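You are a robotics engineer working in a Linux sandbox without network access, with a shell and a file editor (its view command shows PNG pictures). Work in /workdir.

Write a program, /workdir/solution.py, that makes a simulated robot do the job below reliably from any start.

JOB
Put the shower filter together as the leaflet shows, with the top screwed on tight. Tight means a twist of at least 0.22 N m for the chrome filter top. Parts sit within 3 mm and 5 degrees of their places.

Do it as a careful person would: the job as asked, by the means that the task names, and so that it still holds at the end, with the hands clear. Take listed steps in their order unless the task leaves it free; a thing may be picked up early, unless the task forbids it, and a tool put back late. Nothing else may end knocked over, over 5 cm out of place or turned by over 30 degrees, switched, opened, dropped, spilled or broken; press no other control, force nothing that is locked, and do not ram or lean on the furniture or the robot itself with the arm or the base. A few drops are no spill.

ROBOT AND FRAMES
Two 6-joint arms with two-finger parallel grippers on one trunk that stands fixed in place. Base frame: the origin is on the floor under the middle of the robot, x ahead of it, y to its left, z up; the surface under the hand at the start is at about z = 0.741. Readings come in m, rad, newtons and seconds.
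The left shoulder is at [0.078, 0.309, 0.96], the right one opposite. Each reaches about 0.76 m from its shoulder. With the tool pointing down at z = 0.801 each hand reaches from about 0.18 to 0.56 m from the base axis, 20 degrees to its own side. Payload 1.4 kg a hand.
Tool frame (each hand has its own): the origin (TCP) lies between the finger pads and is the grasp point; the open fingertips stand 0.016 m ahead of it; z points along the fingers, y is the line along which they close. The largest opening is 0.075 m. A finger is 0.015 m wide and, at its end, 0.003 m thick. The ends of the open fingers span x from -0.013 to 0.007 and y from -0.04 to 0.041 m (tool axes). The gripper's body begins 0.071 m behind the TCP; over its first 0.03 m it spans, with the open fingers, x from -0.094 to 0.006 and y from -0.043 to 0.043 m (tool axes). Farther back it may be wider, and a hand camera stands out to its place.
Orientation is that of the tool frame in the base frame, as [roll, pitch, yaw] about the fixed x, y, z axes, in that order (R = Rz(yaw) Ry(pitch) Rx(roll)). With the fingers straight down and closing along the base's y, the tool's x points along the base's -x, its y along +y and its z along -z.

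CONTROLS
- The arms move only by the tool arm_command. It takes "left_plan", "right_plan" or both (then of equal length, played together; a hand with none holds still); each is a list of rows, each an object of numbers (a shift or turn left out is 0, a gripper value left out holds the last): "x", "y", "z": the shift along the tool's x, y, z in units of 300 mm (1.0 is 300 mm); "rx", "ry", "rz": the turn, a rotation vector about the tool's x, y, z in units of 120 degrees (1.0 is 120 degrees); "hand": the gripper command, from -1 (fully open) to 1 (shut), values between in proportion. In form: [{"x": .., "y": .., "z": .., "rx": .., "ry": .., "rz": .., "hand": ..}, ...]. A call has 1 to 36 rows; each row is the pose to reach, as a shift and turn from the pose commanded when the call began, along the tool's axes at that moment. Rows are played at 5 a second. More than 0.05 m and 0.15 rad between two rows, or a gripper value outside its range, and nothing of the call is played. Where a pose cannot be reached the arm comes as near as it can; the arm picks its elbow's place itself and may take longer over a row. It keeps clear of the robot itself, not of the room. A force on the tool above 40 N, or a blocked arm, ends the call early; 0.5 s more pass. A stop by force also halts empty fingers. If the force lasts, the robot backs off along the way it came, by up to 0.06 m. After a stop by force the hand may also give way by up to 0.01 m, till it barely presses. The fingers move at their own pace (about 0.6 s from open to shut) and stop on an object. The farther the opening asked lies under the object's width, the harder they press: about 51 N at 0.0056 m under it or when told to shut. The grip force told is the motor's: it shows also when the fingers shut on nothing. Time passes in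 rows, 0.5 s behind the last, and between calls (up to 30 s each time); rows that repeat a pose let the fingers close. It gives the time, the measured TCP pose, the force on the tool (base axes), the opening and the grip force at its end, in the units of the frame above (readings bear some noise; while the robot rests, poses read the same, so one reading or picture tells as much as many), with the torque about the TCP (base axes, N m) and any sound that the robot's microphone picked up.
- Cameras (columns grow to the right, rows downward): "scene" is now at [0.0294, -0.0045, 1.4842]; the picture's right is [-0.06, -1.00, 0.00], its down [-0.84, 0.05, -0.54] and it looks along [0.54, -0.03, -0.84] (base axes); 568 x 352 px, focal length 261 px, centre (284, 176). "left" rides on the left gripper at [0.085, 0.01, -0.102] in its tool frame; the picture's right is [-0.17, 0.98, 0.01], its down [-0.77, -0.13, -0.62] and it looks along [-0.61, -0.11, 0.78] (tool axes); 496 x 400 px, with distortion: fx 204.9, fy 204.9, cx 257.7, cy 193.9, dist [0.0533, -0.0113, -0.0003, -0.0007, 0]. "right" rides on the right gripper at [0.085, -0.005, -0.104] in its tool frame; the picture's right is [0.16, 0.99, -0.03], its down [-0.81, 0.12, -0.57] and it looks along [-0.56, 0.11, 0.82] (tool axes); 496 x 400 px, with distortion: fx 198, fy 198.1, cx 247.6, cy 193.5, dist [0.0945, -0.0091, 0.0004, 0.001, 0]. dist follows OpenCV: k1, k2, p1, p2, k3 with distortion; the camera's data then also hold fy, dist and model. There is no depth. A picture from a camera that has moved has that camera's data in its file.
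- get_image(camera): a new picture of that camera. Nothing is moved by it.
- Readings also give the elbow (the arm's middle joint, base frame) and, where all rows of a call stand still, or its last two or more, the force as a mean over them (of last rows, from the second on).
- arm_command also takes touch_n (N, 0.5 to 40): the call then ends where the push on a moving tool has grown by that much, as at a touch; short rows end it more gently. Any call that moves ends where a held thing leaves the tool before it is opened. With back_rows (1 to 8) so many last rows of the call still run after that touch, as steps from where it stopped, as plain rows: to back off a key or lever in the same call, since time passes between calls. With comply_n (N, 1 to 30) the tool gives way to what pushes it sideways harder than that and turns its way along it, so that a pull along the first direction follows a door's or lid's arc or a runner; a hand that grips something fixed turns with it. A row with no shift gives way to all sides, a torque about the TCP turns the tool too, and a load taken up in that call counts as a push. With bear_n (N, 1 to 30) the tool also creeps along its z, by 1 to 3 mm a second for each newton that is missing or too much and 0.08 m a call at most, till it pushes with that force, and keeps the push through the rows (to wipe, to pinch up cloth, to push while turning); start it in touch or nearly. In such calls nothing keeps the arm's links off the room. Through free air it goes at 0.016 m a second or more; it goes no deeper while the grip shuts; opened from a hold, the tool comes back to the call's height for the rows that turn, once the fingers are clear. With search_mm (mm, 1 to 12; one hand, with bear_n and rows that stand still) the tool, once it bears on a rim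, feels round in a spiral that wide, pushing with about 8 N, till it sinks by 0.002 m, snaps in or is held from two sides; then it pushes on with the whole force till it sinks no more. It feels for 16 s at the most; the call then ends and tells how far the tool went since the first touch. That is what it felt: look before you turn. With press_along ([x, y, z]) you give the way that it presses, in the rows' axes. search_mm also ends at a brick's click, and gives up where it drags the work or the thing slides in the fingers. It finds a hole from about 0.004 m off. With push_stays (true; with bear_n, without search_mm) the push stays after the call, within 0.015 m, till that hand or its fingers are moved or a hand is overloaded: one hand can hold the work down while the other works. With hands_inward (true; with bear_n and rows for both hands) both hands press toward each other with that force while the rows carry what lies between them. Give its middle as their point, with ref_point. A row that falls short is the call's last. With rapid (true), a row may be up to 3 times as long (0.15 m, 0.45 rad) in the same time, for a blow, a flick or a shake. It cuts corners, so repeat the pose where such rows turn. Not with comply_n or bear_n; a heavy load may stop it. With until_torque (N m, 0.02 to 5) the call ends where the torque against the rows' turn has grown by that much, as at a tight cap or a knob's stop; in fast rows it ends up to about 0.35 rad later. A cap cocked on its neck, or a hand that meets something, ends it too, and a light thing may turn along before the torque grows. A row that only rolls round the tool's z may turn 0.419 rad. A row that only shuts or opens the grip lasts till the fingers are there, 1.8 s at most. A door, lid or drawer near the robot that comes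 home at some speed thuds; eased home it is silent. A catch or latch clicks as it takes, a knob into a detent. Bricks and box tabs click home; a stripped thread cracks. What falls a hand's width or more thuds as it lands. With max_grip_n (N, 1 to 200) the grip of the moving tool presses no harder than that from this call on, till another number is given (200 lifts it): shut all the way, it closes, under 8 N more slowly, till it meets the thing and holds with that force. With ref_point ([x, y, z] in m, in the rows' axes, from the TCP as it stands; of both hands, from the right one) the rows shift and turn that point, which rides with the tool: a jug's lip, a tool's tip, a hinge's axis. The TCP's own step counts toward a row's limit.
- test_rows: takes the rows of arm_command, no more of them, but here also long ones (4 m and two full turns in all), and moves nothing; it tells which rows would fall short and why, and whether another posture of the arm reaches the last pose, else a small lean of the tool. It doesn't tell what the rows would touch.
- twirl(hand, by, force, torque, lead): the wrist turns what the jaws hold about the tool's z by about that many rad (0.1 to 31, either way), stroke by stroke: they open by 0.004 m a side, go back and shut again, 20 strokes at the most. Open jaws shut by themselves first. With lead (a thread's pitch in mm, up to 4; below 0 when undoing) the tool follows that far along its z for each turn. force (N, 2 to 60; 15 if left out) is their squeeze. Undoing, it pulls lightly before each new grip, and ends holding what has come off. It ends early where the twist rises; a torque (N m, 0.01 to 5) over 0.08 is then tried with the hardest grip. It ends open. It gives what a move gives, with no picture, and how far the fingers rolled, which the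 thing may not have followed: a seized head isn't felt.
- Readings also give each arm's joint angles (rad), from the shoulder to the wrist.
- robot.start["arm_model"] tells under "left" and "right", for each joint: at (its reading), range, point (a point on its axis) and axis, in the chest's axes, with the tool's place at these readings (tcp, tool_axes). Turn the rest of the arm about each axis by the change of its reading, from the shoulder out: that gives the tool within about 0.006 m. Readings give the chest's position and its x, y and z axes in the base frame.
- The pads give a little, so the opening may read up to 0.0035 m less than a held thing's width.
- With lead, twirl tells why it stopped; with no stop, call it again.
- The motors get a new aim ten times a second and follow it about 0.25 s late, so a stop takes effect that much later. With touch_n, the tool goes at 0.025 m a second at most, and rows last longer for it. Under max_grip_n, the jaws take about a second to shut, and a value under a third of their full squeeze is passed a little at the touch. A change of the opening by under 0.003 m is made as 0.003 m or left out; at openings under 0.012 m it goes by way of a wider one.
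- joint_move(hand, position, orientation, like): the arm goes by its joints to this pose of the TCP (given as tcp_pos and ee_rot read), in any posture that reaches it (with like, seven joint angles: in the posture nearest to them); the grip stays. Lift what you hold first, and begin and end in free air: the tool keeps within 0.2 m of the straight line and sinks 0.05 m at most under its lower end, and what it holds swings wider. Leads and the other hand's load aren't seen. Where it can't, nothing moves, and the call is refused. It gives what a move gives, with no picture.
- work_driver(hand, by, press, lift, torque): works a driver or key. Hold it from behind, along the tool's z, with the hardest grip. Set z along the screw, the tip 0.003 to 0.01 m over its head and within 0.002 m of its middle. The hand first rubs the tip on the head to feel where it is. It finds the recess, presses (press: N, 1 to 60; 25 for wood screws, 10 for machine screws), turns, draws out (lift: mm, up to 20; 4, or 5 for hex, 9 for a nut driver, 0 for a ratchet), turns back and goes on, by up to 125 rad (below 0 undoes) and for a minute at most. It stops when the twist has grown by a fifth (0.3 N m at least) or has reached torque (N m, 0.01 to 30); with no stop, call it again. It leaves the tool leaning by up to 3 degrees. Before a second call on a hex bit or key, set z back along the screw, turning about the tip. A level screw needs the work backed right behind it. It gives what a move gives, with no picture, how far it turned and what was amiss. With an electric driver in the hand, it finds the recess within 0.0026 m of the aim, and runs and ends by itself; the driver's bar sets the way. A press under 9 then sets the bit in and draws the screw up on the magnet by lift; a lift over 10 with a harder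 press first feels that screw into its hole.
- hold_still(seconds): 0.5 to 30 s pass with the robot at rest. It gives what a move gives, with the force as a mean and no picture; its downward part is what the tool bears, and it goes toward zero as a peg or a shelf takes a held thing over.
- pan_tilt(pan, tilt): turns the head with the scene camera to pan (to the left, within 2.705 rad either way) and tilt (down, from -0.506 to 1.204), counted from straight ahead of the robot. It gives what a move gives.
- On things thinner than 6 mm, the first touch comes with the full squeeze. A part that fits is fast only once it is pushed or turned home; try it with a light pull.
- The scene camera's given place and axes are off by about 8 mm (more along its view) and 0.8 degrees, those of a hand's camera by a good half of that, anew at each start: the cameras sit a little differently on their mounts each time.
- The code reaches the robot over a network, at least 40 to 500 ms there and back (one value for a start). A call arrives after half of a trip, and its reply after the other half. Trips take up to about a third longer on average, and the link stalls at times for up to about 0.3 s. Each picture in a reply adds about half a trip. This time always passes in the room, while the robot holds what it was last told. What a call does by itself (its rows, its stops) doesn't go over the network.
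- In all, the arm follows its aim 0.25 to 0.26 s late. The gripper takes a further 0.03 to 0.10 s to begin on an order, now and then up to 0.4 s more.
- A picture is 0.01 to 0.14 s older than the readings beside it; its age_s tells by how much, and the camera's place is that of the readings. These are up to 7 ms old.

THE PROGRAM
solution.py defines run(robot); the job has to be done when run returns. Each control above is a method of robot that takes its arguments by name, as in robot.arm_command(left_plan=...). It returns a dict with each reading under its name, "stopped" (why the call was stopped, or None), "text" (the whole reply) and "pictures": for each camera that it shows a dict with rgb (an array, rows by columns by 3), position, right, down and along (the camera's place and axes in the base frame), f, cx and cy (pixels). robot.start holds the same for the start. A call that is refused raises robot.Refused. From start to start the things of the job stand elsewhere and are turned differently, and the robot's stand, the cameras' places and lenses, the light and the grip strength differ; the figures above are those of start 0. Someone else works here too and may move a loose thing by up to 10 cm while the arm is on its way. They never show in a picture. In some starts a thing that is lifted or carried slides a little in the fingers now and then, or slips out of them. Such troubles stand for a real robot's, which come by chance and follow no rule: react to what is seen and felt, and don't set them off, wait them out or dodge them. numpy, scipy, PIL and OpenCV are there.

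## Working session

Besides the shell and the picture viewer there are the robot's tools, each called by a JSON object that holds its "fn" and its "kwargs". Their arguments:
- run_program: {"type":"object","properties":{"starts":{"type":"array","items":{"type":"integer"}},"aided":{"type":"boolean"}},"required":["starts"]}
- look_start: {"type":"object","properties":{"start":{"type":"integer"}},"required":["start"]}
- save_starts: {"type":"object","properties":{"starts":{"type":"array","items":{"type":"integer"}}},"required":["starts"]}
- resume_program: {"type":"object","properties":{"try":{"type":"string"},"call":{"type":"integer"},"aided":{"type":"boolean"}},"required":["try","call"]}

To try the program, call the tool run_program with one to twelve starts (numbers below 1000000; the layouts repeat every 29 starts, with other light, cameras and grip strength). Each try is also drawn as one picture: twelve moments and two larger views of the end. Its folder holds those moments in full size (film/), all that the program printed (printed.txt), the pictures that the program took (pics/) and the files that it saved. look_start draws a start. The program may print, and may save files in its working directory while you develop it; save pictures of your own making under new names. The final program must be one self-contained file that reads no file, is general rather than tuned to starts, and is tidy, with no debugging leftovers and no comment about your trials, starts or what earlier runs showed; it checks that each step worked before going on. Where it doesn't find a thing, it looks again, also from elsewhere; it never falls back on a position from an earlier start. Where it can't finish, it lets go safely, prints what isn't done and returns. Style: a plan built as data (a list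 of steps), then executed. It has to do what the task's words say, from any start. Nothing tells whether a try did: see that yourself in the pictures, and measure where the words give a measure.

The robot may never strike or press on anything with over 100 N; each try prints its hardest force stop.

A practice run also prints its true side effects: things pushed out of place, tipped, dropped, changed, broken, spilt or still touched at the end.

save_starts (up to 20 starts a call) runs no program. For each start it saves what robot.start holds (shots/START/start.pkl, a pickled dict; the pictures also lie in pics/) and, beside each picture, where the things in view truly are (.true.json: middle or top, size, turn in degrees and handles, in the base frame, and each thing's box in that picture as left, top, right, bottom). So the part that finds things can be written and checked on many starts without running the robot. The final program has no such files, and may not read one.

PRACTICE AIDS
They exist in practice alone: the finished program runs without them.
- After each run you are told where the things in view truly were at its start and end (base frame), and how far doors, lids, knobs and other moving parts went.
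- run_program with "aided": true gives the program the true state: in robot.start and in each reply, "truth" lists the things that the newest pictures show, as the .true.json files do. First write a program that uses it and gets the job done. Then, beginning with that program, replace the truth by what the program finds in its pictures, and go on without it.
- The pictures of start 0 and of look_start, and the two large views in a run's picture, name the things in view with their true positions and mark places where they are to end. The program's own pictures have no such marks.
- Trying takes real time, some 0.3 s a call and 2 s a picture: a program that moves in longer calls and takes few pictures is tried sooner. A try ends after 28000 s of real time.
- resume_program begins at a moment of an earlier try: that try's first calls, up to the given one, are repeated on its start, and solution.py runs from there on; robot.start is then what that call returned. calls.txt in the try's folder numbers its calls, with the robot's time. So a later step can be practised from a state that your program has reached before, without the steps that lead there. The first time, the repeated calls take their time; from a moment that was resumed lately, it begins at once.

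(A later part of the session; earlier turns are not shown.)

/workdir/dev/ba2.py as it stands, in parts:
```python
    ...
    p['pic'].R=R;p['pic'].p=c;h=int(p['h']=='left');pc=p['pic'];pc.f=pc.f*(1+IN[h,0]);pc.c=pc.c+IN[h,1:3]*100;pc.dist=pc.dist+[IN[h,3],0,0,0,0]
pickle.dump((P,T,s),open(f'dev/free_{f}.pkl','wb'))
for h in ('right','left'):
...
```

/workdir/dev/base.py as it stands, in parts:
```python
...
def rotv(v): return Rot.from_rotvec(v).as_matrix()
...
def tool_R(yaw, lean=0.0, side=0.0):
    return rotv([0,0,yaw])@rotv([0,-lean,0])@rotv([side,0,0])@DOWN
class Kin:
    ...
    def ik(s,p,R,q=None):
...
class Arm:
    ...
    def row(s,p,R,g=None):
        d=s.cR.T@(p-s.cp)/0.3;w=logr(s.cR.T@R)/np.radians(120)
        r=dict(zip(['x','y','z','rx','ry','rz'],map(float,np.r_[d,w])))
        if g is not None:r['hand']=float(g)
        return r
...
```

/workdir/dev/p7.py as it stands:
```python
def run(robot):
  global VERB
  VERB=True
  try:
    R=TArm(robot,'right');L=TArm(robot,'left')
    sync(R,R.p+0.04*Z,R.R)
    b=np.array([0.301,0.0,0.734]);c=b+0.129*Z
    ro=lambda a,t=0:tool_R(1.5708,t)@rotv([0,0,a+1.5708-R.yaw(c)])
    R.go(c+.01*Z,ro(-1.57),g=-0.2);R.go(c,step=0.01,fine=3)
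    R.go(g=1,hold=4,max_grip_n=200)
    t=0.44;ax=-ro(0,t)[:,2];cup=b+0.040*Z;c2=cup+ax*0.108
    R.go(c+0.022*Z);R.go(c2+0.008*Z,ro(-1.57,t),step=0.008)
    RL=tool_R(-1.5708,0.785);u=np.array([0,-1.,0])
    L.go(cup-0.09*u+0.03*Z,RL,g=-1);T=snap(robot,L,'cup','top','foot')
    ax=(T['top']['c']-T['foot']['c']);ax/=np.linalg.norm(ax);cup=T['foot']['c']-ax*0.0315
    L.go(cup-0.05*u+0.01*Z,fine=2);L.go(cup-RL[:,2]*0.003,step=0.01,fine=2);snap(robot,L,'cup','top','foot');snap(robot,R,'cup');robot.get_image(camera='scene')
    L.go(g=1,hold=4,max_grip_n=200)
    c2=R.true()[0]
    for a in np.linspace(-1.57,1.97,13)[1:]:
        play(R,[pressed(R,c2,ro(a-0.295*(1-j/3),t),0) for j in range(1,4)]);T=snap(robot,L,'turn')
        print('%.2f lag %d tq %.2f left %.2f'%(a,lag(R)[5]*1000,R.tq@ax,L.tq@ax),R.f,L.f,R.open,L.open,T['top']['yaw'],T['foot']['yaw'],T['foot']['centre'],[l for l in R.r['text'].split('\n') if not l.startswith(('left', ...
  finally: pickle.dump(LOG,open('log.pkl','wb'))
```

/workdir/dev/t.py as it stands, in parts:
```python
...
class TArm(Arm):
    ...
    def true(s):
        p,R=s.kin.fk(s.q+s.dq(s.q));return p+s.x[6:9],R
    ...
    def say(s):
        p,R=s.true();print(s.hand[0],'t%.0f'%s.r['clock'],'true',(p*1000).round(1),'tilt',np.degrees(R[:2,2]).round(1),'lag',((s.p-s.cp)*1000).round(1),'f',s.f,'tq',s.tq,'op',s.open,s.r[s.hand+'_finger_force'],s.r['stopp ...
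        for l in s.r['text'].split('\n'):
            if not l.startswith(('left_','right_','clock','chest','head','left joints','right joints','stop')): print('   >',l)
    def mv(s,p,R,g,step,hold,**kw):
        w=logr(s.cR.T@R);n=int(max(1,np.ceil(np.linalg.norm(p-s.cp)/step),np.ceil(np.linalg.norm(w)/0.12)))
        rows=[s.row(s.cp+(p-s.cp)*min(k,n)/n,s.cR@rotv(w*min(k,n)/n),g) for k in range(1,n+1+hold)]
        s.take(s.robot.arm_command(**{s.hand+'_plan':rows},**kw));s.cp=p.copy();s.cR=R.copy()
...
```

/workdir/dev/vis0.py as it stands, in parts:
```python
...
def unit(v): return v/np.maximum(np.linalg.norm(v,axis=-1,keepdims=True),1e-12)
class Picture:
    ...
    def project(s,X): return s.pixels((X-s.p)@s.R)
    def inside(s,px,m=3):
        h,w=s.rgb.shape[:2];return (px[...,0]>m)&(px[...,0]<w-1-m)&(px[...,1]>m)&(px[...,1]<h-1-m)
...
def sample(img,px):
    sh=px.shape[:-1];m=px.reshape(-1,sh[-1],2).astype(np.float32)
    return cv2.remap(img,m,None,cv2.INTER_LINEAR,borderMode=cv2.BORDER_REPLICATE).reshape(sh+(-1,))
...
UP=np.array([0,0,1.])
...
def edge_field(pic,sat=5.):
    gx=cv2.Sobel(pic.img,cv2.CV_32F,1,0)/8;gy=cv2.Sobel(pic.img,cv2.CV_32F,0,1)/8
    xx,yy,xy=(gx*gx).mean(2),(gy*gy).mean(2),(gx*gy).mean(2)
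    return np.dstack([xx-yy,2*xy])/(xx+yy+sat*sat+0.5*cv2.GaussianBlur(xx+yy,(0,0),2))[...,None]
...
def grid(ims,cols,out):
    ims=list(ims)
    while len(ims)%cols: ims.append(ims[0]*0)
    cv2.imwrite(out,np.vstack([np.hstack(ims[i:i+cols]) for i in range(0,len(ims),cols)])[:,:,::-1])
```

View /workdir/view/a.png

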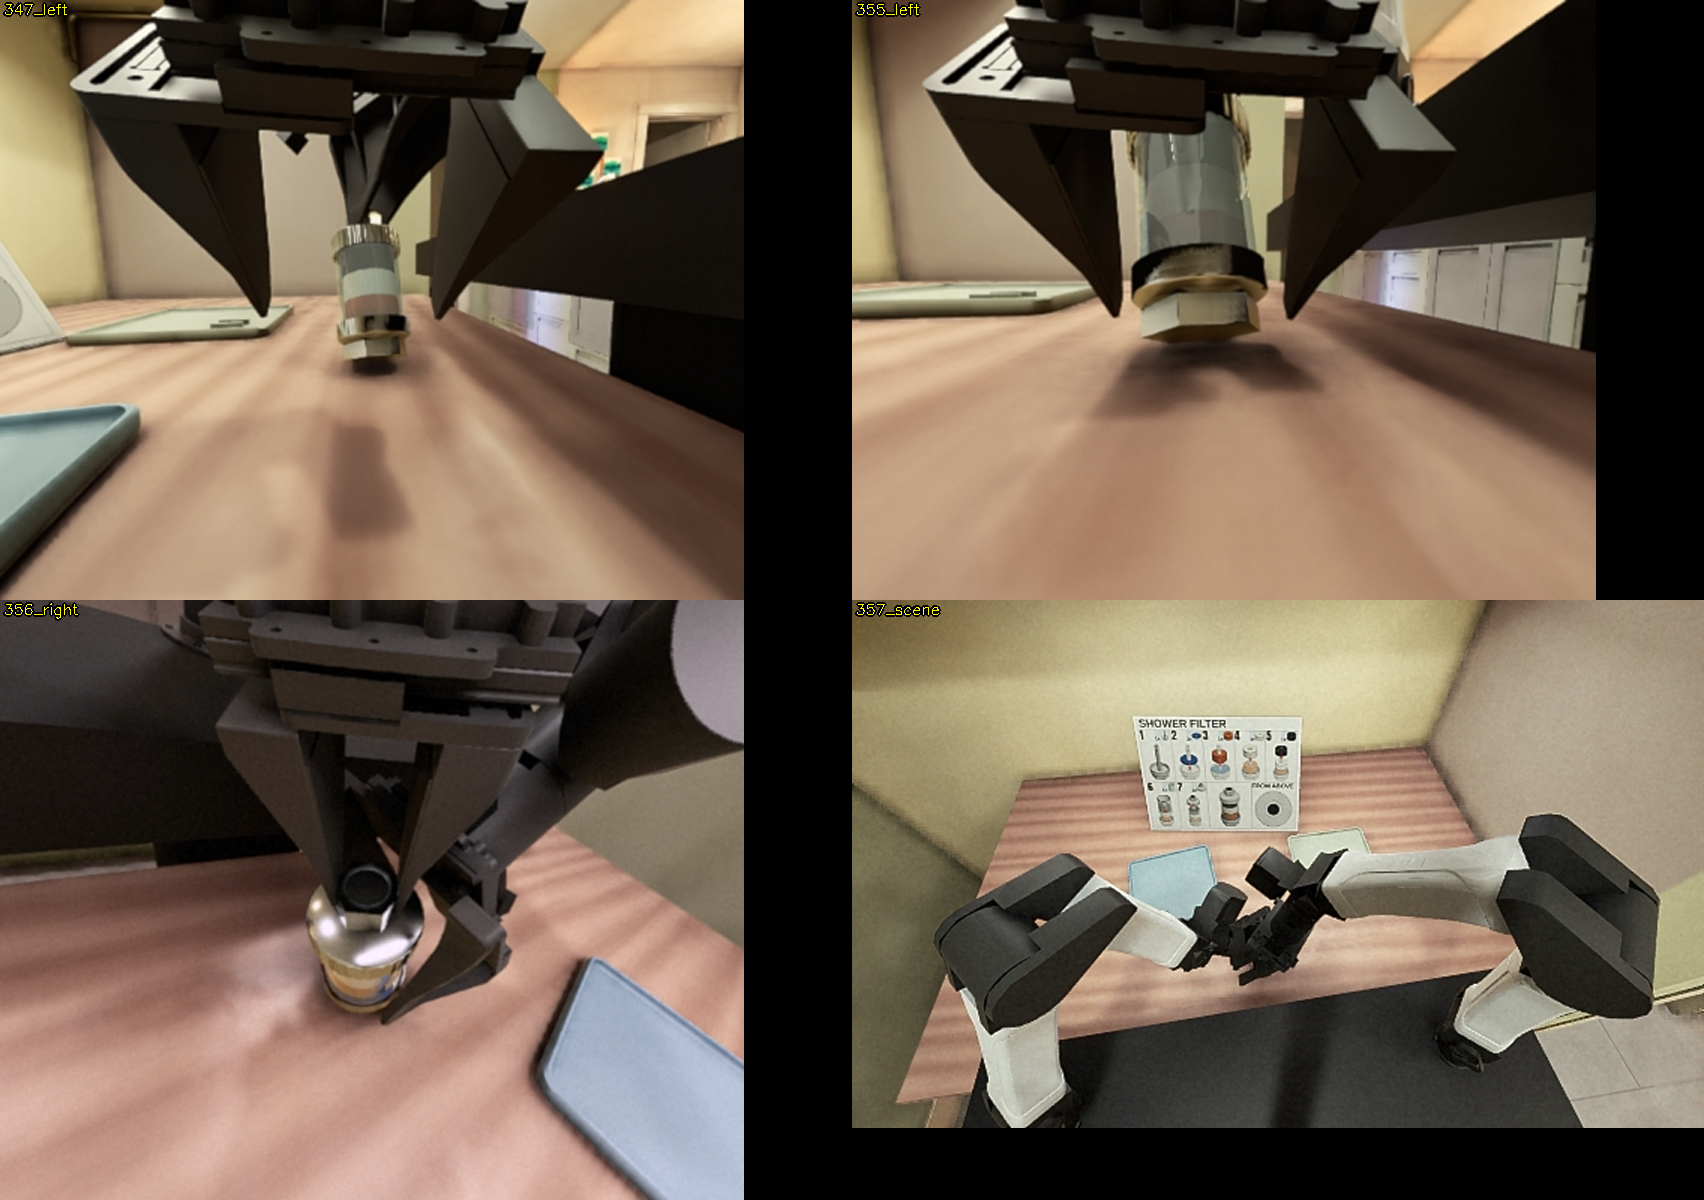

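```bash
cd /workdir && cat > dev/p8.py <<'E'
import re
def run(robot):
    R=TArm(robot,'right');L=TArm(robot,'left');first=True
    R.mv(np.array([0.32,-0.2,0.95]),tool_R(0.6,0.3),-0.3,0.03,1)
    for wx,az in ((0.32,1.5708),(0.32,1.3)):
      for th,h in ((0.8,0.04),(1.0,0.06),(1.2,0.09)):
        cup=np.array([wx,0,0.74+h]);RL=tool_R(-az,th)
        L.mv(cup+0.05*Z,RL,-0.6,0.03,0);L.mv(cup,RL,-0.6,0.02,1);L.say()
        for t in (0.44,0.6,0.8):
            ro=lambda a:tool_R(np.pi-az,t)@rotv([0,0,a]);c=cup-ro(0)[:,2]*0.105
            A=np.arange(-1.2,2.5,0.2);rows=[R.row(c-ro(0)[:,2]*0.06,ro(A[0]))]+[R.row(c,ro(a)) for a in A]
            tx=robot.test_rows(right_plan=rows)['text']
            print(az,th,t,R.kin.ik(c,ro(A[0]))[0][5].round(2),R.kin.ik(c,ro(A[-1]))[0][5].round(2),tx[:330])
E
cat dev/base.py dev/model6.py dev/t.py dev/p2lib.py dev/p8.py > solution.py
```

```text
(no output)
```

{"fn": "run_program", "kwargs": {"starts": [6], "aided": true}}

```text
start 6: the program ran to its end; ended at 26 s after 31 calls; force stops 0; side effects: none; picture: runs/019_start6/film.png
truly, at the start (base frame, m): chrome filter foot middle [0.43, -0.014, 0.786], turned -143.0 degrees; blue sealing washer middle [0.453, -0.177, 0.751], turned -64.0 degrees; mineral cartridge middle [0.459, 0.173, 0.751], turned -120.0 degrees; cotton cartridge middle [0.544, 0.156, 0.751], turned -134.0 degrees; carbon cartridge middle [0.452, 0.103, 0.751], turned 24.0 degrees; clear filter shell middle [0.539, -0.159, 0.773], turned -168.0 degrees; chrome filter top middle [0.466, -0.271, 0.759], turned 52.0 degrees; green filter tray middle [0.5, -0.229, 0.741], turned -89.0 degrees; blue cartridge tray middle [0.493, 0.171, 0.741], turned -82.0 degrees
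truly, at the end (base frame, m): chrome filter foot middle [0.43, -0.014, 0.786], turned -143.0 degrees; blue sealing washer middle [0.453, -0.177, 0.751], turned -64.0 degrees; mineral cartridge middle [0.459, 0.173, 0.751], turned -120.0 degrees; cotton cartridge middle [0.544, 0.156, 0.751], turned -134.0 degrees; carbon cartridge middle [0.452, 0.103, 0.751], turned 24.0 degrees; clear filter shell middle [0.539, -0.159, 0.773], turned -168.0 degrees; chrome filter top middle [0.466, -0.271, 0.759], turned 52.0 degrees; blue cartridge tray middle [0.493, 0.171, 0.741], turned -82.0 degrees; green filter tray middle [0.5, -0.229, 0.741], turned -89.0 degrees; filter leaflet middle [0.742, 0.024, 0.86], turned -99.0 degrees
short by 0.004 m and 0.087 rad; another posture of the arm reaches the last pose)
1.5708 1.2 0.8 -2.06 1.22 right hand would fall short: row 1, 2 (row 1: joint 6 at its end (1 is at the shoulder); short by 0.006 m and 0.192 rad; another posture of the arm reaches the last pose)
l t19 true [320.9  -7.9 793.1] tilt [ 11.6 -40.9] lag [ 1.6 -1.4  5. ] f [0.2 0.5 1.2] tq [0.   0.03 0.  ] op 0.0601 0.1 
1.3 0.8 0.44 -2.06 1.05 right hand would fall short: row 1, 2, 3, 6, 7, 8, 9, 10, 11, 12, 13, 14, 15, 16, 17, 18, 19, 20 (row 1: joint 6 at its end (1 is at the shoulder); short by 0.019 m and 0.349 rad; another posture of the arm reaches the last pose)
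1.3 0.8 0.6 -2.06 0.96 right hand would fall short: row 1, 2, 3, 4 (row 1: joint 6 at its end (1 is at the shoulder); short by 0.022 m and 0.454 rad; another posture of the arm reaches the last pose)
1.3 0.8 0.8 -2.06 0.84 right hand would fall short: row 1, 2, 3, 4 (row 1: joint 6 at its end (1 is at the shoulder); short by 0.024 m and 0.559 rad; another posture of the arm reaches the last pose)
l t22 true [319.5  -7.2 813.8] tilt [ 13.6 -47.1] lag [ 0.8 -1.5  4.3] f [-0.2  0.7  2.5] tq [ 0.06  0.02 -0.01] op 0.0601 0.1 
1.3 1.0 0.44 -2.06 1.05 right hand would fall short: row 1, 2, 3 (row 1: joint 6 at its end (1 is at the shoulder); short by 0.019 m and 0.349 rad; another posture of the arm reaches the last pose)
1.3 1.0 0.6 -2.06 0.96 right hand would fall short: row 1, 2, 3, 4 (row 1: joint 6 at its end (1 is at the shoulder); short by 0.021 m and 0.454 rad; another posture of the arm reaches the last pose)
1.3 1.0 0.8 -2.06 0.84 right hand would fall short: row 1, 2, 3, 4 (row 1: joint 6 at its end (1 is at the shoulder); short by 0.022 m and 0.559 rad; another posture of the arm reaches the last pose)
l t25 true [319.   -5.5 842.7] tilt [ 14.5 -51.9] lag [ 1.3 -1.2  2.9] f [0.4 0.2 0.5] tq [0.03 0.02 0.05] op 0.0601 0.1 
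1.3 1.2 0.44 -2.06 1.05 right hand would fall short: row 1, 2, 3 (row 1: joint 6 at its end (1 is at the shoulder); short by 0.019 m and 0.349 rad; another posture of the arm reaches the last pose)
1.3 1.2 0.6 -2.06 0.96 right hand would fall short: row 1, 2, 3, 4 (row 1: joint 6 at its end (1 is at the shoulder); short by 0.021 m and 0.454 rad; another posture of the arm reaches the last pose)
1.3 1.2 0.8 -2.06 0.84 right hand would fall short: row 1, 2, 3, 4 (row 1: joint 6 at its end (1 is at the shoulder); short by 0.02 m and 0.559 rad; another posture of the arm reaches the last pose)
```

```bash
cd /workdir && head -12 runs/019_start6/printed.txt
```

```text
l t8 true [322.8  -6.7 791.4] tilt [  1.4 -42.2] lag [ 2.4 -0.1  3.6] f [-0.5  0.5  1.5] tq [0.04 0.02 0.05] op 0.0601 0.0 
1.5708 0.8 0.44 -1.98 1.36 right hand would fall short: row 8, 9, 10, 11, 12, 13, 14, 15, 16, 17, 18, 19, 20 (row 8: the arm would meet the other arm; short by 0.0 m and 0.175 rad; another posture of the arm reaches the last pose)
1.5708 0.8 0.6 -2.05 1.29 right hand would fall short: row 1, 2 (row 1: joint 6 at its end (1 is at the shoulder); short by 0.004 m and 0.087 rad; another posture of the arm reaches the last pose)
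1.5708 0.8 0.8 -2.06 1.22 right hand would fall short: row 1, 2 (row 1: joint 6 at its end (1 is at the shoulder); short by 0.007 m and 0.192 rad; another posture of the arm reaches the last pose)
l t12 true [321.6  -5.8 812.2] tilt [  1.1 -48.8] lag [ 1.3 -0.6  3.5] f [0.2 0.3 0.5] tq [0.07 0.04 0.01] op 0.0601 0.1 
1.5708 1.0 0.44 -1.98 1.36 every row is in reach
1.5708 1.0 0.6 -2.05 1.29 right hand would fall short: row 1, 2 (row 1: joint 6 at its end (1 is at the shoulder); short by 0.004 m and 0.087 rad; another posture of the arm reaches the last pose)
1.5708 1.0 0.8 -2.06 1.22 right hand would fall short: row 1, 2 (row 1: joint 6 at its end (1 is at the shoulder); short by 0.006 m and 0.192 rad; another posture of the arm reaches the last pose)
l t15 true [320.6  -4.4 842.6] tilt [  0.8 -53.8] lag [ 1.9 -1.   3.8] f [1.2 0.  0.7] tq [0.04 0.04 0.02] op 0.0601 0.1 
1.5708 1.2 0.44 -1.98 1.36 every row is in reach
1.5708 1.2 0.6 -2.05 1.29 right hand would fall short: row 1, 2 (row 1: joint 6 at its end (1 is at the shoulder); short by 0.004 m and 0.087 rad; another posture of the arm reaches the last pose)
1.5708 1.2 0.8 -2.06 1.22 right hand would fall short: row 1, 2 (row 1: joint 6 at its end (1 is at the shoulder); short by 0.006 m and 0.192 rad; another posture of the arm reaches the last pose)
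```

```bash
cd /workdir && sed -i 's/t=0.44;/t=0.72;/; s/tool_R(-1.5708,0.785)/tool_R(-1.5708,0.85)/; s/cup=b+0.040\*Z/cup=b+[0.02,0,0.05]/; s/VERB=True/VERB=False/; s/((.left.,.right.,.clock./(("left_","right_","left j","right j","clock"/; s/np.linspace(-1.57,1.97,13)/np.linspace(-1.57,1.97,19)/; s/0.295/0.197/' dev/p7.py && cat dev/base.py dev/model6.py dev/t.py dev/p2lib.py dev/p7.py > solution.py
```

```text
(no output)
```

{"fn": "resume_program", "kwargs": {"try": "017_start6", "call": 287, "aided": true}}

```text
start 6: the program ran to its end; ended at 475 s after 57 calls; force stops 0; side effects: filter foot is still touched; picture: runs/020_start6/film.png
truly, at the start (base frame, m): chrome filter foot middle [0.43, -0.014, 0.786], turned -143.0 degrees; blue sealing washer middle [0.453, -0.177, 0.751], turned -64.0 degrees; mineral cartridge middle [0.459, 0.173, 0.751], turned -120.0 degrees; cotton cartridge middle [0.544, 0.156, 0.751], turned -134.0 degrees; carbon cartridge middle [0.452, 0.103, 0.751], turned 24.0 degrees; clear filter shell middle [0.539, -0.159, 0.773], turned -168.0 degrees; chrome filter top middle [0.466, -0.271, 0.759], turned 52.0 degrees; green filter tray middle [0.5, -0.229, 0.741], turned -89.0 degrees; blue cartridge tray middle [0.493, 0.171, 0.741], turned -82.0 degrees
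truly, at the end (base frame, m): chrome filter foot middle [0.293, -0.042, 0.791], turned -148.0 degrees; blue sealing washer middle [0.293, -0.024, 0.767], turned -22.0 degrees; mineral cartridge middle [0.294, -0.032, 0.777], turned -170.0 degrees; cotton cartridge middle [0.293, -0.045, 0.794], turned -178.0 degrees; carbon cartridge middle [0.293, -0.057, 0.811], turned -3.0 degrees; clear filter shell middle [0.293, -0.046, 0.794], turned -156.0 degrees; chrome filter top middle [0.292, -0.072, 0.832], turned -52.0 degrees; green filter tray middle [0.5, -0.228, 0.741], turned -89.0 degrees; blue cartridge tray middle [0.493, 0.171, 0.741], turned -82.0 degrees; filter leaflet middle [0.742, 0.024, 0.86], turned -99.0 degrees
.857]
   T top [0.304, -0.074, 0.832] yaw 75.0 tilt 38 [0.795, 0.868]
-1.37 lag 20 tq 0.05 left -0.00 [ 0.3 -1.4  1. ] [-1.6  2.2  0.4] 0.0262 0.0592 65.0 -149.0 [0.299, -0.045, 0.79] []
-1.18 lag 12 tq 0.02 left -0.00 [-0.3 -1.4 -1.5] [-1.6  2.2  0.4] 0.0262 0.0592 51.0 -149.0 [0.298, -0.046, 0.79] []
-0.98 lag 17 tq 0.03 left -0.00 [-0.7 -1.7 -0.5] [-1.6  2.2  0.4] 0.0262 0.0592 40.0 -149.0 [0.298, -0.046, 0.79] []
-0.78 lag 21 tq 0.11 left -0.00 [-1.7 -2.9 -0.3] [-1.6  2.2  0.4] 0.0262 0.0592 30.0 -150.0 [0.298, -0.046, 0.79] []
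-0.59 lag 18 tq 0.07 left -0.00 [-1.3 -1.8 -0.3] [-1.6  2.2  0.4] 0.0262 0.0592 20.0 -150.0 [0.297, -0.046, 0.79] []
-0.39 lag 21 tq 0.09 left -0.00 [-1.2 -2.6 -1. ] [-1.6  2.2  0.4] 0.0262 0.0592 11.0 -150.0 [0.297, -0.046, 0.79] []
-0.19 lag 27 tq 0.03 left -0.00 [-1.2 -0.5 -1.4] [-1.6  2.2  0.4] 0.0262 0.0592 2.0 -150.0 [0.297, -0.046, 0.79] []
0.00 lag 30 tq 0.13 left -0.00 [-0.9 -1.  -0.5] [-1.6  2.2  0.4] 0.0262 0.0592 -6.0 -150.0 [0.297, -0.046, 0.79] []
0.20 lag 23 tq 0.06 left -0.00 [-2.4  0.3 -1.1] [-1.6  2.2  0.4] 0.0262 0.0592 -15.0 -150.0 [0.296, -0.046, 0.79] []
0.40 lag 21 tq 0.02 left -0.00 [-1.  -1.1  1.1] [-1.6  2.2  0.4] 0.0264 0.0592 -25.0 -149.0 [0.296, -0.046, 0.79] []
0.59 lag 29 tq 0.17 left -0.00 [ 0.9 -1.5 -1.3] [-1.6  2.2  0.4] 0.0264 0.0592 -34.0 -149.0 [0.296, -0.046, 0.79] []
0.79 lag 61 tq 0.35 left -0.00 [-0.4 -1.5 -0.6] [-1.6  2.2  0.4] 0.0264 0.0592 -43.0 -149.0 [0.296, -0.046, 0.79] []
0.99 lag 115 tq 0.88 left -0.00 [-1.6 -3.6 -1.1] [-1.6  2.2  0.4] 0.0264 0.0592 -49.0 -149.0 [0.296, -0.045, 0.79] []
1.18 lag 120 tq 0.95 left -0.00 [ 0.2 -3.   1.9] [-1.6  2.2  0.4] 0.0275 0.0592 -51.0 -149.0 [0.296, -0.044, 0.79] []
1.38 lag 90 tq 0.62 left -0.00 [ 1.6 -2.9 -0.8] [-1.6  2.2  0.4] 0.0286 0.0592 -51.0 -148.0 [0.296, -0.044, 0.79] []
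r t472 true [314.4 -90.6 850.7] tilt [ 1.4 35.9] lag [ 6.8 -4.8 -4.1] f [ 0.5 -0.3  0.3] tq [0.   0.   0.03] op 0.0 25.1 stopped in row 3 (right hand): the held thing left the tool; the commanded pose is now the measured one
1.58 lag 57 tq 0.02 left -0.00 [ 0.5 -0.3  0.3] [-1.6  2.2  0.4] 0.0 0.0592 -52.0 -148.0 [0.293, -0.042, 0.791] ['stopped in row 3 (right hand): the held thing left the tool; the commanded pose is now the measured one']
1.77 lag 75 tq 0.04 left -0.00 [ 0.5  1.  -0.2] [-1.6  2.2  0.4] 0.0 0.0592 -52.0 -148.0 [0.293, -0.042, 0.791] []
1.97 lag 76 tq 0.06 left -0.00 [ 1.1  0.2 -0.7] [-1.6  2.2  0.4] 0.0 0.0592 -52.0 -148.0 [0.293, -0.042, 0.791] []
```

```bash
cd /workdir && export OMP_NUM_THREADS=1 && (python3 dev/ba2.py 006_start6 | tail -3) & cd /workdir; export OMP_NUM_THREADS=1; python3 dev/ba2.py 006_start1 | tail -3; wait; tail -5 dev/ba2.py
```

```text
left   0.51   0.81   0.79   1.26   1.46  -0.84 |   -4.4   41.5  -76.5   75.4   20.3  -21.1 [ 1  1 -1  1 -1 -1]
left   0.22   0.62   1.26   1.27   1.47  -0.18 |    7.4   34.2  -54.1   53.7   22.7  -10.2 [-1 -1  1  1  1  1]
left   0.18   0.26   1.78   0.80   1.61   0.33 |    7.1   28.3  -34.5   44.8   14.6  -11.6 [-1 -1  1 -1  1  1]
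left   0.68   0.24   1.87   0.60   1.45  -0.65 |   24.5  -44.1   53.2  -72.7   14.5   -0.8 [ 1 -1  1 -1  1  1]
left   0.45   0.27   1.62   0.98   1.84  -0.04 |   25.6  -52.3   58.1  -60.3    6.3    4.3 [-1  1 -1  1  1  1]
left   0.31   0.95   0.75   1.19   1.54  -0.22 |    5.8  -77.5  151.6 -135.4    1.4  -12.5 [-1  1 -1  1 -1 -1]
        for p in Q:
            tR=p['pic'].R@(rotv(m[3:])@rotv(p['X'][3:])).T;tp=p['pic'].p-tR@(p['X'][:3]+p['x0'][6:9]+m[:3]);out.append(p['K'].ik(tp,tR,p['q'])[0]-p['q'])
        return np.array(out)
    D=dq(np.zeros(6));prev=Q[0]['q']
    for p,d in zip(Q,D): print(h,' '.join('%6.2f'%v for v in p['q']),'|',' '.join('%6.1f'%v for v in d*1000),np.sign(p['q']-prev).astype(int));prev=p['q']
```

```bash
cd /workdir && export OMP_NUM_THREADS=1 && grep -n "free_" dev/ba2.py; cat > dev/rz.py <<'E'
import sys; sys.path.insert(0,'dev')
from vis0 import *
from scipy.ndimage import maximum_filter
rows=[]
for f in ('006_start6','006_start1'):
    P,T,s=pickle.load(open(f'dev/free_{f}.pkl','rb'));ims=[]
    for p in P: p['E']=edge_field(p['pic']);p['E'][p['mask']]=0
    for n in ('chrome filter foot','chrome filter top','clear filter shell','mineral cartridge','cotton cartridge','carbon cartridge','blue sealing washer'):
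        t=T[n];H={'foot':104,'top':37,'shell':66.1,'cartridge':21.3,'washer':4.9}[n.split()[-1]];b=np.array(t['centre'])-[0,0,H*s/2000]
        Q=[p for p in P if p['pic'].inside(p['pic'].project(np.array(t['centre'])),30) and np.linalg.norm(p['pic'].p-b)<0.36]
        a=np.arange(40)*np.pi/20;C=np.c_[np.cos(a),np.sin(a),0*a];Tn=np.c_[-np.sin(a),np.cos(a),0*a]
        def M(b,r,z):
            W=b+(r[...,None,None]*C+z[...,None,None]*UP)*s/1000;S=0
            for p in Q:
                pic=p['pic'];px=pic.project(W);tt=unit(pic.project(W+1e-4*Tn)-px);e=sample(p['E'],px)
                S=S-(e[...,0]*(tt[...,0]**2-tt[...,1]**2)+e[...,1]*2*tt[...,0]*tt[...,1]).mean(-1)
            return S/len(Q)
        r,z=np.meshgrid(np.arange(3,34,.25),np.arange(-5,H+6,.5));S=M(b,r,z);k=np.argsort(-(S*(maximum_filter(S,7)==S)).ravel())[:5]
        print(f,n,len(Q),[(float(r.ravel()[i]),float(z.ravel()[i]),round(float(S.ravel()[i]),2)) for i in k])
        im=np.zeros((232,S.shape[1]));im[:len(S)]=S;ims.append(cv2.resize(np.clip(im[::-1]/S.max(),0,1)*255,None,fx=1.5,fy=2))
    rows.append(np.hstack(ims))
cv2.imwrite('view/a.png',np.vstack(rows))
E
python3 dev/rz.py
```

```text
62:pickle.dump((P,T,s),open(f'dev/free_{f}.pkl','wb'))
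006_start6 chrome filter foot 21 [(29.25, 28.0, 0.47), (4.5, 104.5, 0.36), (28.5, 15.5, 0.3), (33.75, 5.0, 0.25), (5.75, 91.0, 0.1)]
006_start6 chrome filter top 13 [(9.25, 39.0, 0.55), (28.75, 17.0, 0.51), (33.5, 8.0, 0.44), (14.0, 39.0, 0.42), (18.75, 32.0, 0.24)]
006_start6 clear filter shell 16 [(23.75, 1.0, 0.28), (24.75, 65.0, 0.24), (21.25, 69.5, 0.18), (19.25, 56.5, 0.17), (20.5, 59.0, 0.16)]
006_start6 mineral cartridge 13 [(6.25, 21.5, 0.78), (22.0, 21.5, 0.74), (16.0, 3.5, 0.19), (10.0, -5.0, 0.03), (3.0, -3.5, 0.03)]
006_start6 cotton cartridge 15 [(6.0, 20.5, 0.79), (22.25, 21.0, 0.78), (29.0, 11.0, 0.35), (15.75, 9.0, 0.25), (22.5, 0.0, 0.21)]
006_start6 carbon cartridge 18 [(6.5, 21.5, 0.73), (21.75, 21.0, 0.64), (22.25, 2.0, 0.46), (26.25, 12.5, 0.35), (15.25, 8.0, 0.18)]
006_start6 blue sealing washer 18 [(6.75, 5.0, 0.73), (25.75, 5.0, 0.72), (32.0, 10.5, 0.2), (32.25, 10.5, 0.2), (32.5, 10.5, 0.19)]
006_start1 chrome filter foot 16 [(29.25, 28.0, 0.41), (4.75, 104.0, 0.39), (30.75, 20.5, 0.3), (27.75, 12.0, 0.3), (31.75, 4.5, 0.2)]
006_start1 chrome filter top 12 [(9.25, 39.5, 0.46), (28.25, 18.0, 0.42), (14.25, 39.5, 0.31), (33.5, 9.0, 0.3), (12.25, 34.0, 0.28)]
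006_start1 clear filter shell 16 [(24.0, -0.5, 0.32), (26.0, 65.5, 0.27), (24.75, 33.0, 0.13), (24.75, 38.0, 0.12), (23.75, 29.0, 0.12)]
006_start1 mineral cartridge 22 [(6.5, 21.5, 0.74), (22.0, 21.5, 0.7), (22.5, 2.0, 0.38), (33.75, 27.0, 0.08), (12.0, 16.5, 0.04)]
006_start1 cotton cartridge 23 [(6.25, 20.5, 0.76), (22.25, 21.0, 0.76), (28.5, 7.0, 0.26), (22.75, 2.0, 0.2), (33.75, 25.5, 0.1)]
006_start1 carbon cartridge 20 [(6.5, 21.0, 0.73), (22.0, 21.0, 0.7), (22.5, 1.5, 0.47), (27.25, 13.0, 0.32), (33.75, 24.5, 0.09)]
006_start1 blue sealing washer 13 [(6.75, 6.0, 0.69), (25.75, 5.5, 0.65), (15.25, 6.0, 0.01), (16.5, 1.0, 0.01), (32.0, 10.5, 0.21)][ WARN:0@15.118] global loadsave.cpp:1063 imwrite_ Unsupported depth image for selected encoder is fallbacked to CV_8U.
```

View /workdir/view/a.png

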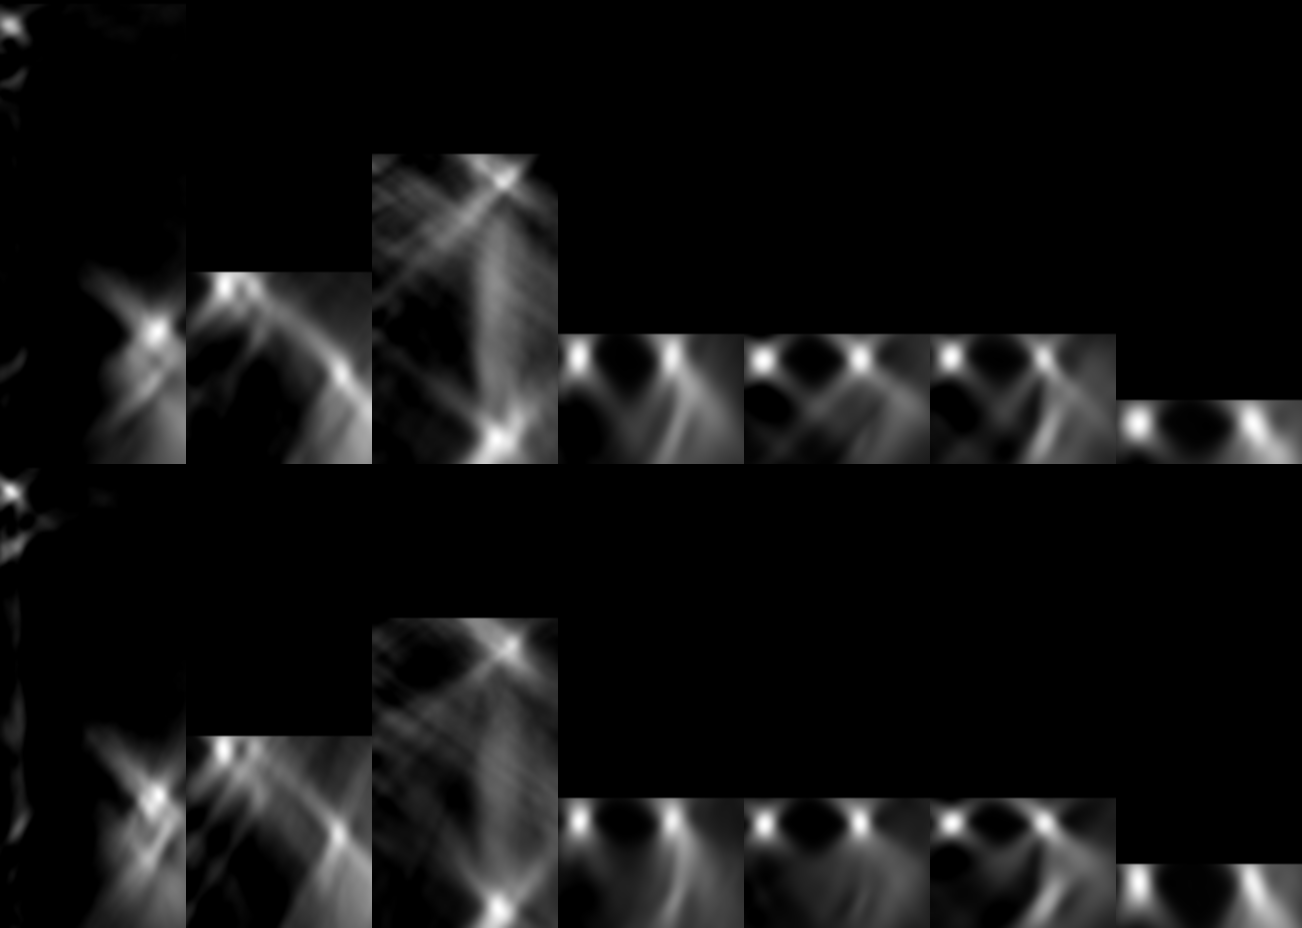

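```bash
cd /workdir && export OMP_NUM_THREADS=1 && cat > dev/leaf.py <<'E'
import json,glob,sys
sys.path.insert(0,'dev')
from vis0 import *
ims=[]
for s in range(29):
    st=pickle.load(open(f'shots/{s}/start.pkl','rb'));pic=Picture(st['pictures']['scene'])
    T={t['name']:t for f in glob.glob(f'shots/{s}/pics/*.true.json') for t in json.load(open(f))['things']}
    z=T['chrome filter foot']['foot_top_z'][0];t=T.get('filter leaflet')
    print(s,st['head pan, tilt'],z,T['chrome filter foot']['size'][2],t and (t['centre'],t['size'],t['yaw'],t['tilt'],t['foot_top_z']))
    c=pic.project(np.array([.74,0,.86]));k=2.2*260/pic.f[0]
    ims.append(cv2.warpAffine(pic.rgb,np.array([[k,0,175-k*c[0]],[0,k,115-k*c[1]]]),(350,230),flags=cv2.INTER_CUBIC))
grid(ims,5,'view/a.png')
E
python3 dev/leaf.py
```

```text
0 [-0.059, 0.997] 0.741 0.102 None
1 [-0.304, 1.168] 0.736 0.109 None
2 [-0.082, 1.047] 0.738 0.1 None
3 [0.276, 0.792] 0.746 0.107 None
4 [0.461, 0.901] 0.747 0.102 ([0.719, 0.134, 0.876], [0.409, 0.188, 0.258], -88.0, 0, [0.747, 1.005])
5 [0.098, 1.086] 0.746 0.111 None
6 [-0.159, 0.969] 0.734 0.103 None
7 [0.255, 0.906] 0.742 0.112 None
8 [0.049, 1.089] 0.733 0.107 None
9 [0.565, 1.061] 0.746 0.101 None
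10 [-0.127, 0.993] 0.734 0.099 None
11 [-0.01, 0.974] 0.745 0.107 None
12 [0.077, 0.991] 0.735 0.102 None
13 [-0.188, 0.817] 0.74 0.109 None
14 [0.387, 1.145] 0.741 0.106 None
15 [-0.091, 1.061] 0.738 0.104 None
16 [-0.066, 0.993] 0.743 0.106 None
17 [-0.333, 0.906] 0.742 0.102 None
18 [-0.281, 0.85] 0.738 0.107 None
19 [0.232, 0.81] 0.747 0.101 None
20 [-0.024, 1.005] 0.744 0.104 None
21 [-0.145, 0.843] 0.747 0.115 None
22 [-0.04, 0.826] 0.732 0.104 None
23 [-0.051, 0.998] 0.737 0.103 None
24 [0.077, 1.073] 0.739 0.109 None
25 [0.079, 0.986] 0.741 0.104 None
26 [-0.15, 1.018] 0.739 0.109 None
27 [-0.077, 0.895] 0.749 0.1 None
28 [-0.145, 0.993] 0.741 0.102 None
```

View /workdir/view/a.png

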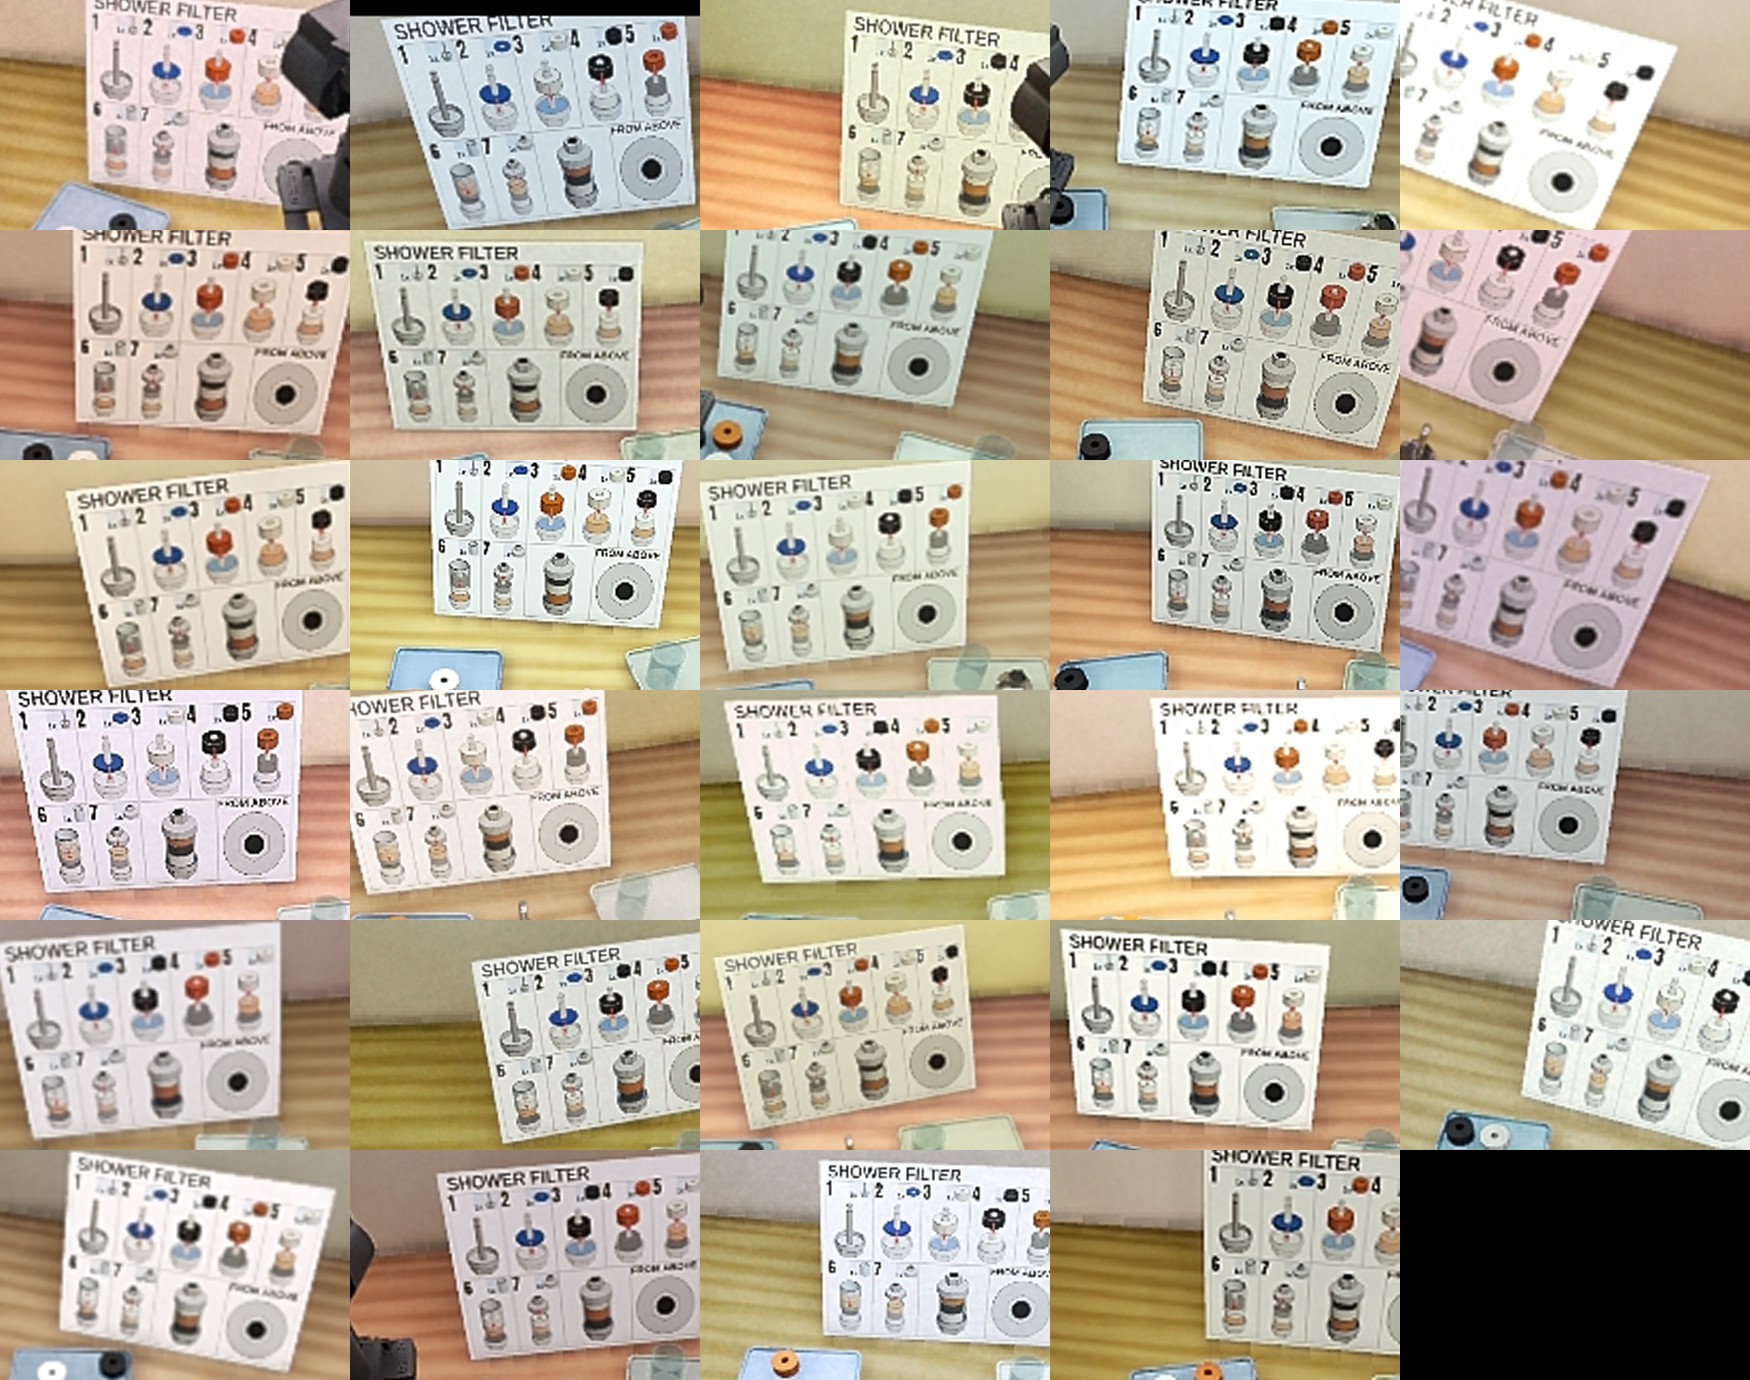

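```bash
cd /workdir && export OMP_NUM_THREADS=1 && cat > dev/leaf.py <<'E'
import json,glob,sys
sys.path.insert(0,'dev')
from vis0 import *
ims=[]
for s,c,yaw in ((4,[0.719, 0.134, 0.876],2),(6,[0.742,0.024,0.863],-9)):
    st=pickle.load(open(f'shots/{s}/start.pkl','rb'));pic=Picture(st['pictures']['scene'])
    for lean in (0.5,0.61):
        R=rotv([0,0,np.radians(yaw)])@rotv([0,lean,0])
        V,U=np.meshgrid(np.arange(.2,-.2,-.0008),np.arange(-.24,.24,.0008),indexing='ij')
        im=sample(pic.rgb,pic.project(np.stack([0*U,-U,V],-1)@R.T+c))
        for k in range(-4,5):
            for j in range(-4,5): cv2.circle(im,(int(300+k*62.5),int(250+j*62.5)),2 if k or j else 4,(0,255,0),-1)
        ims.append(im)
grid(ims,2,'view/a.png')
E
python3 dev/leaf.py
```

```text
(no output)
```

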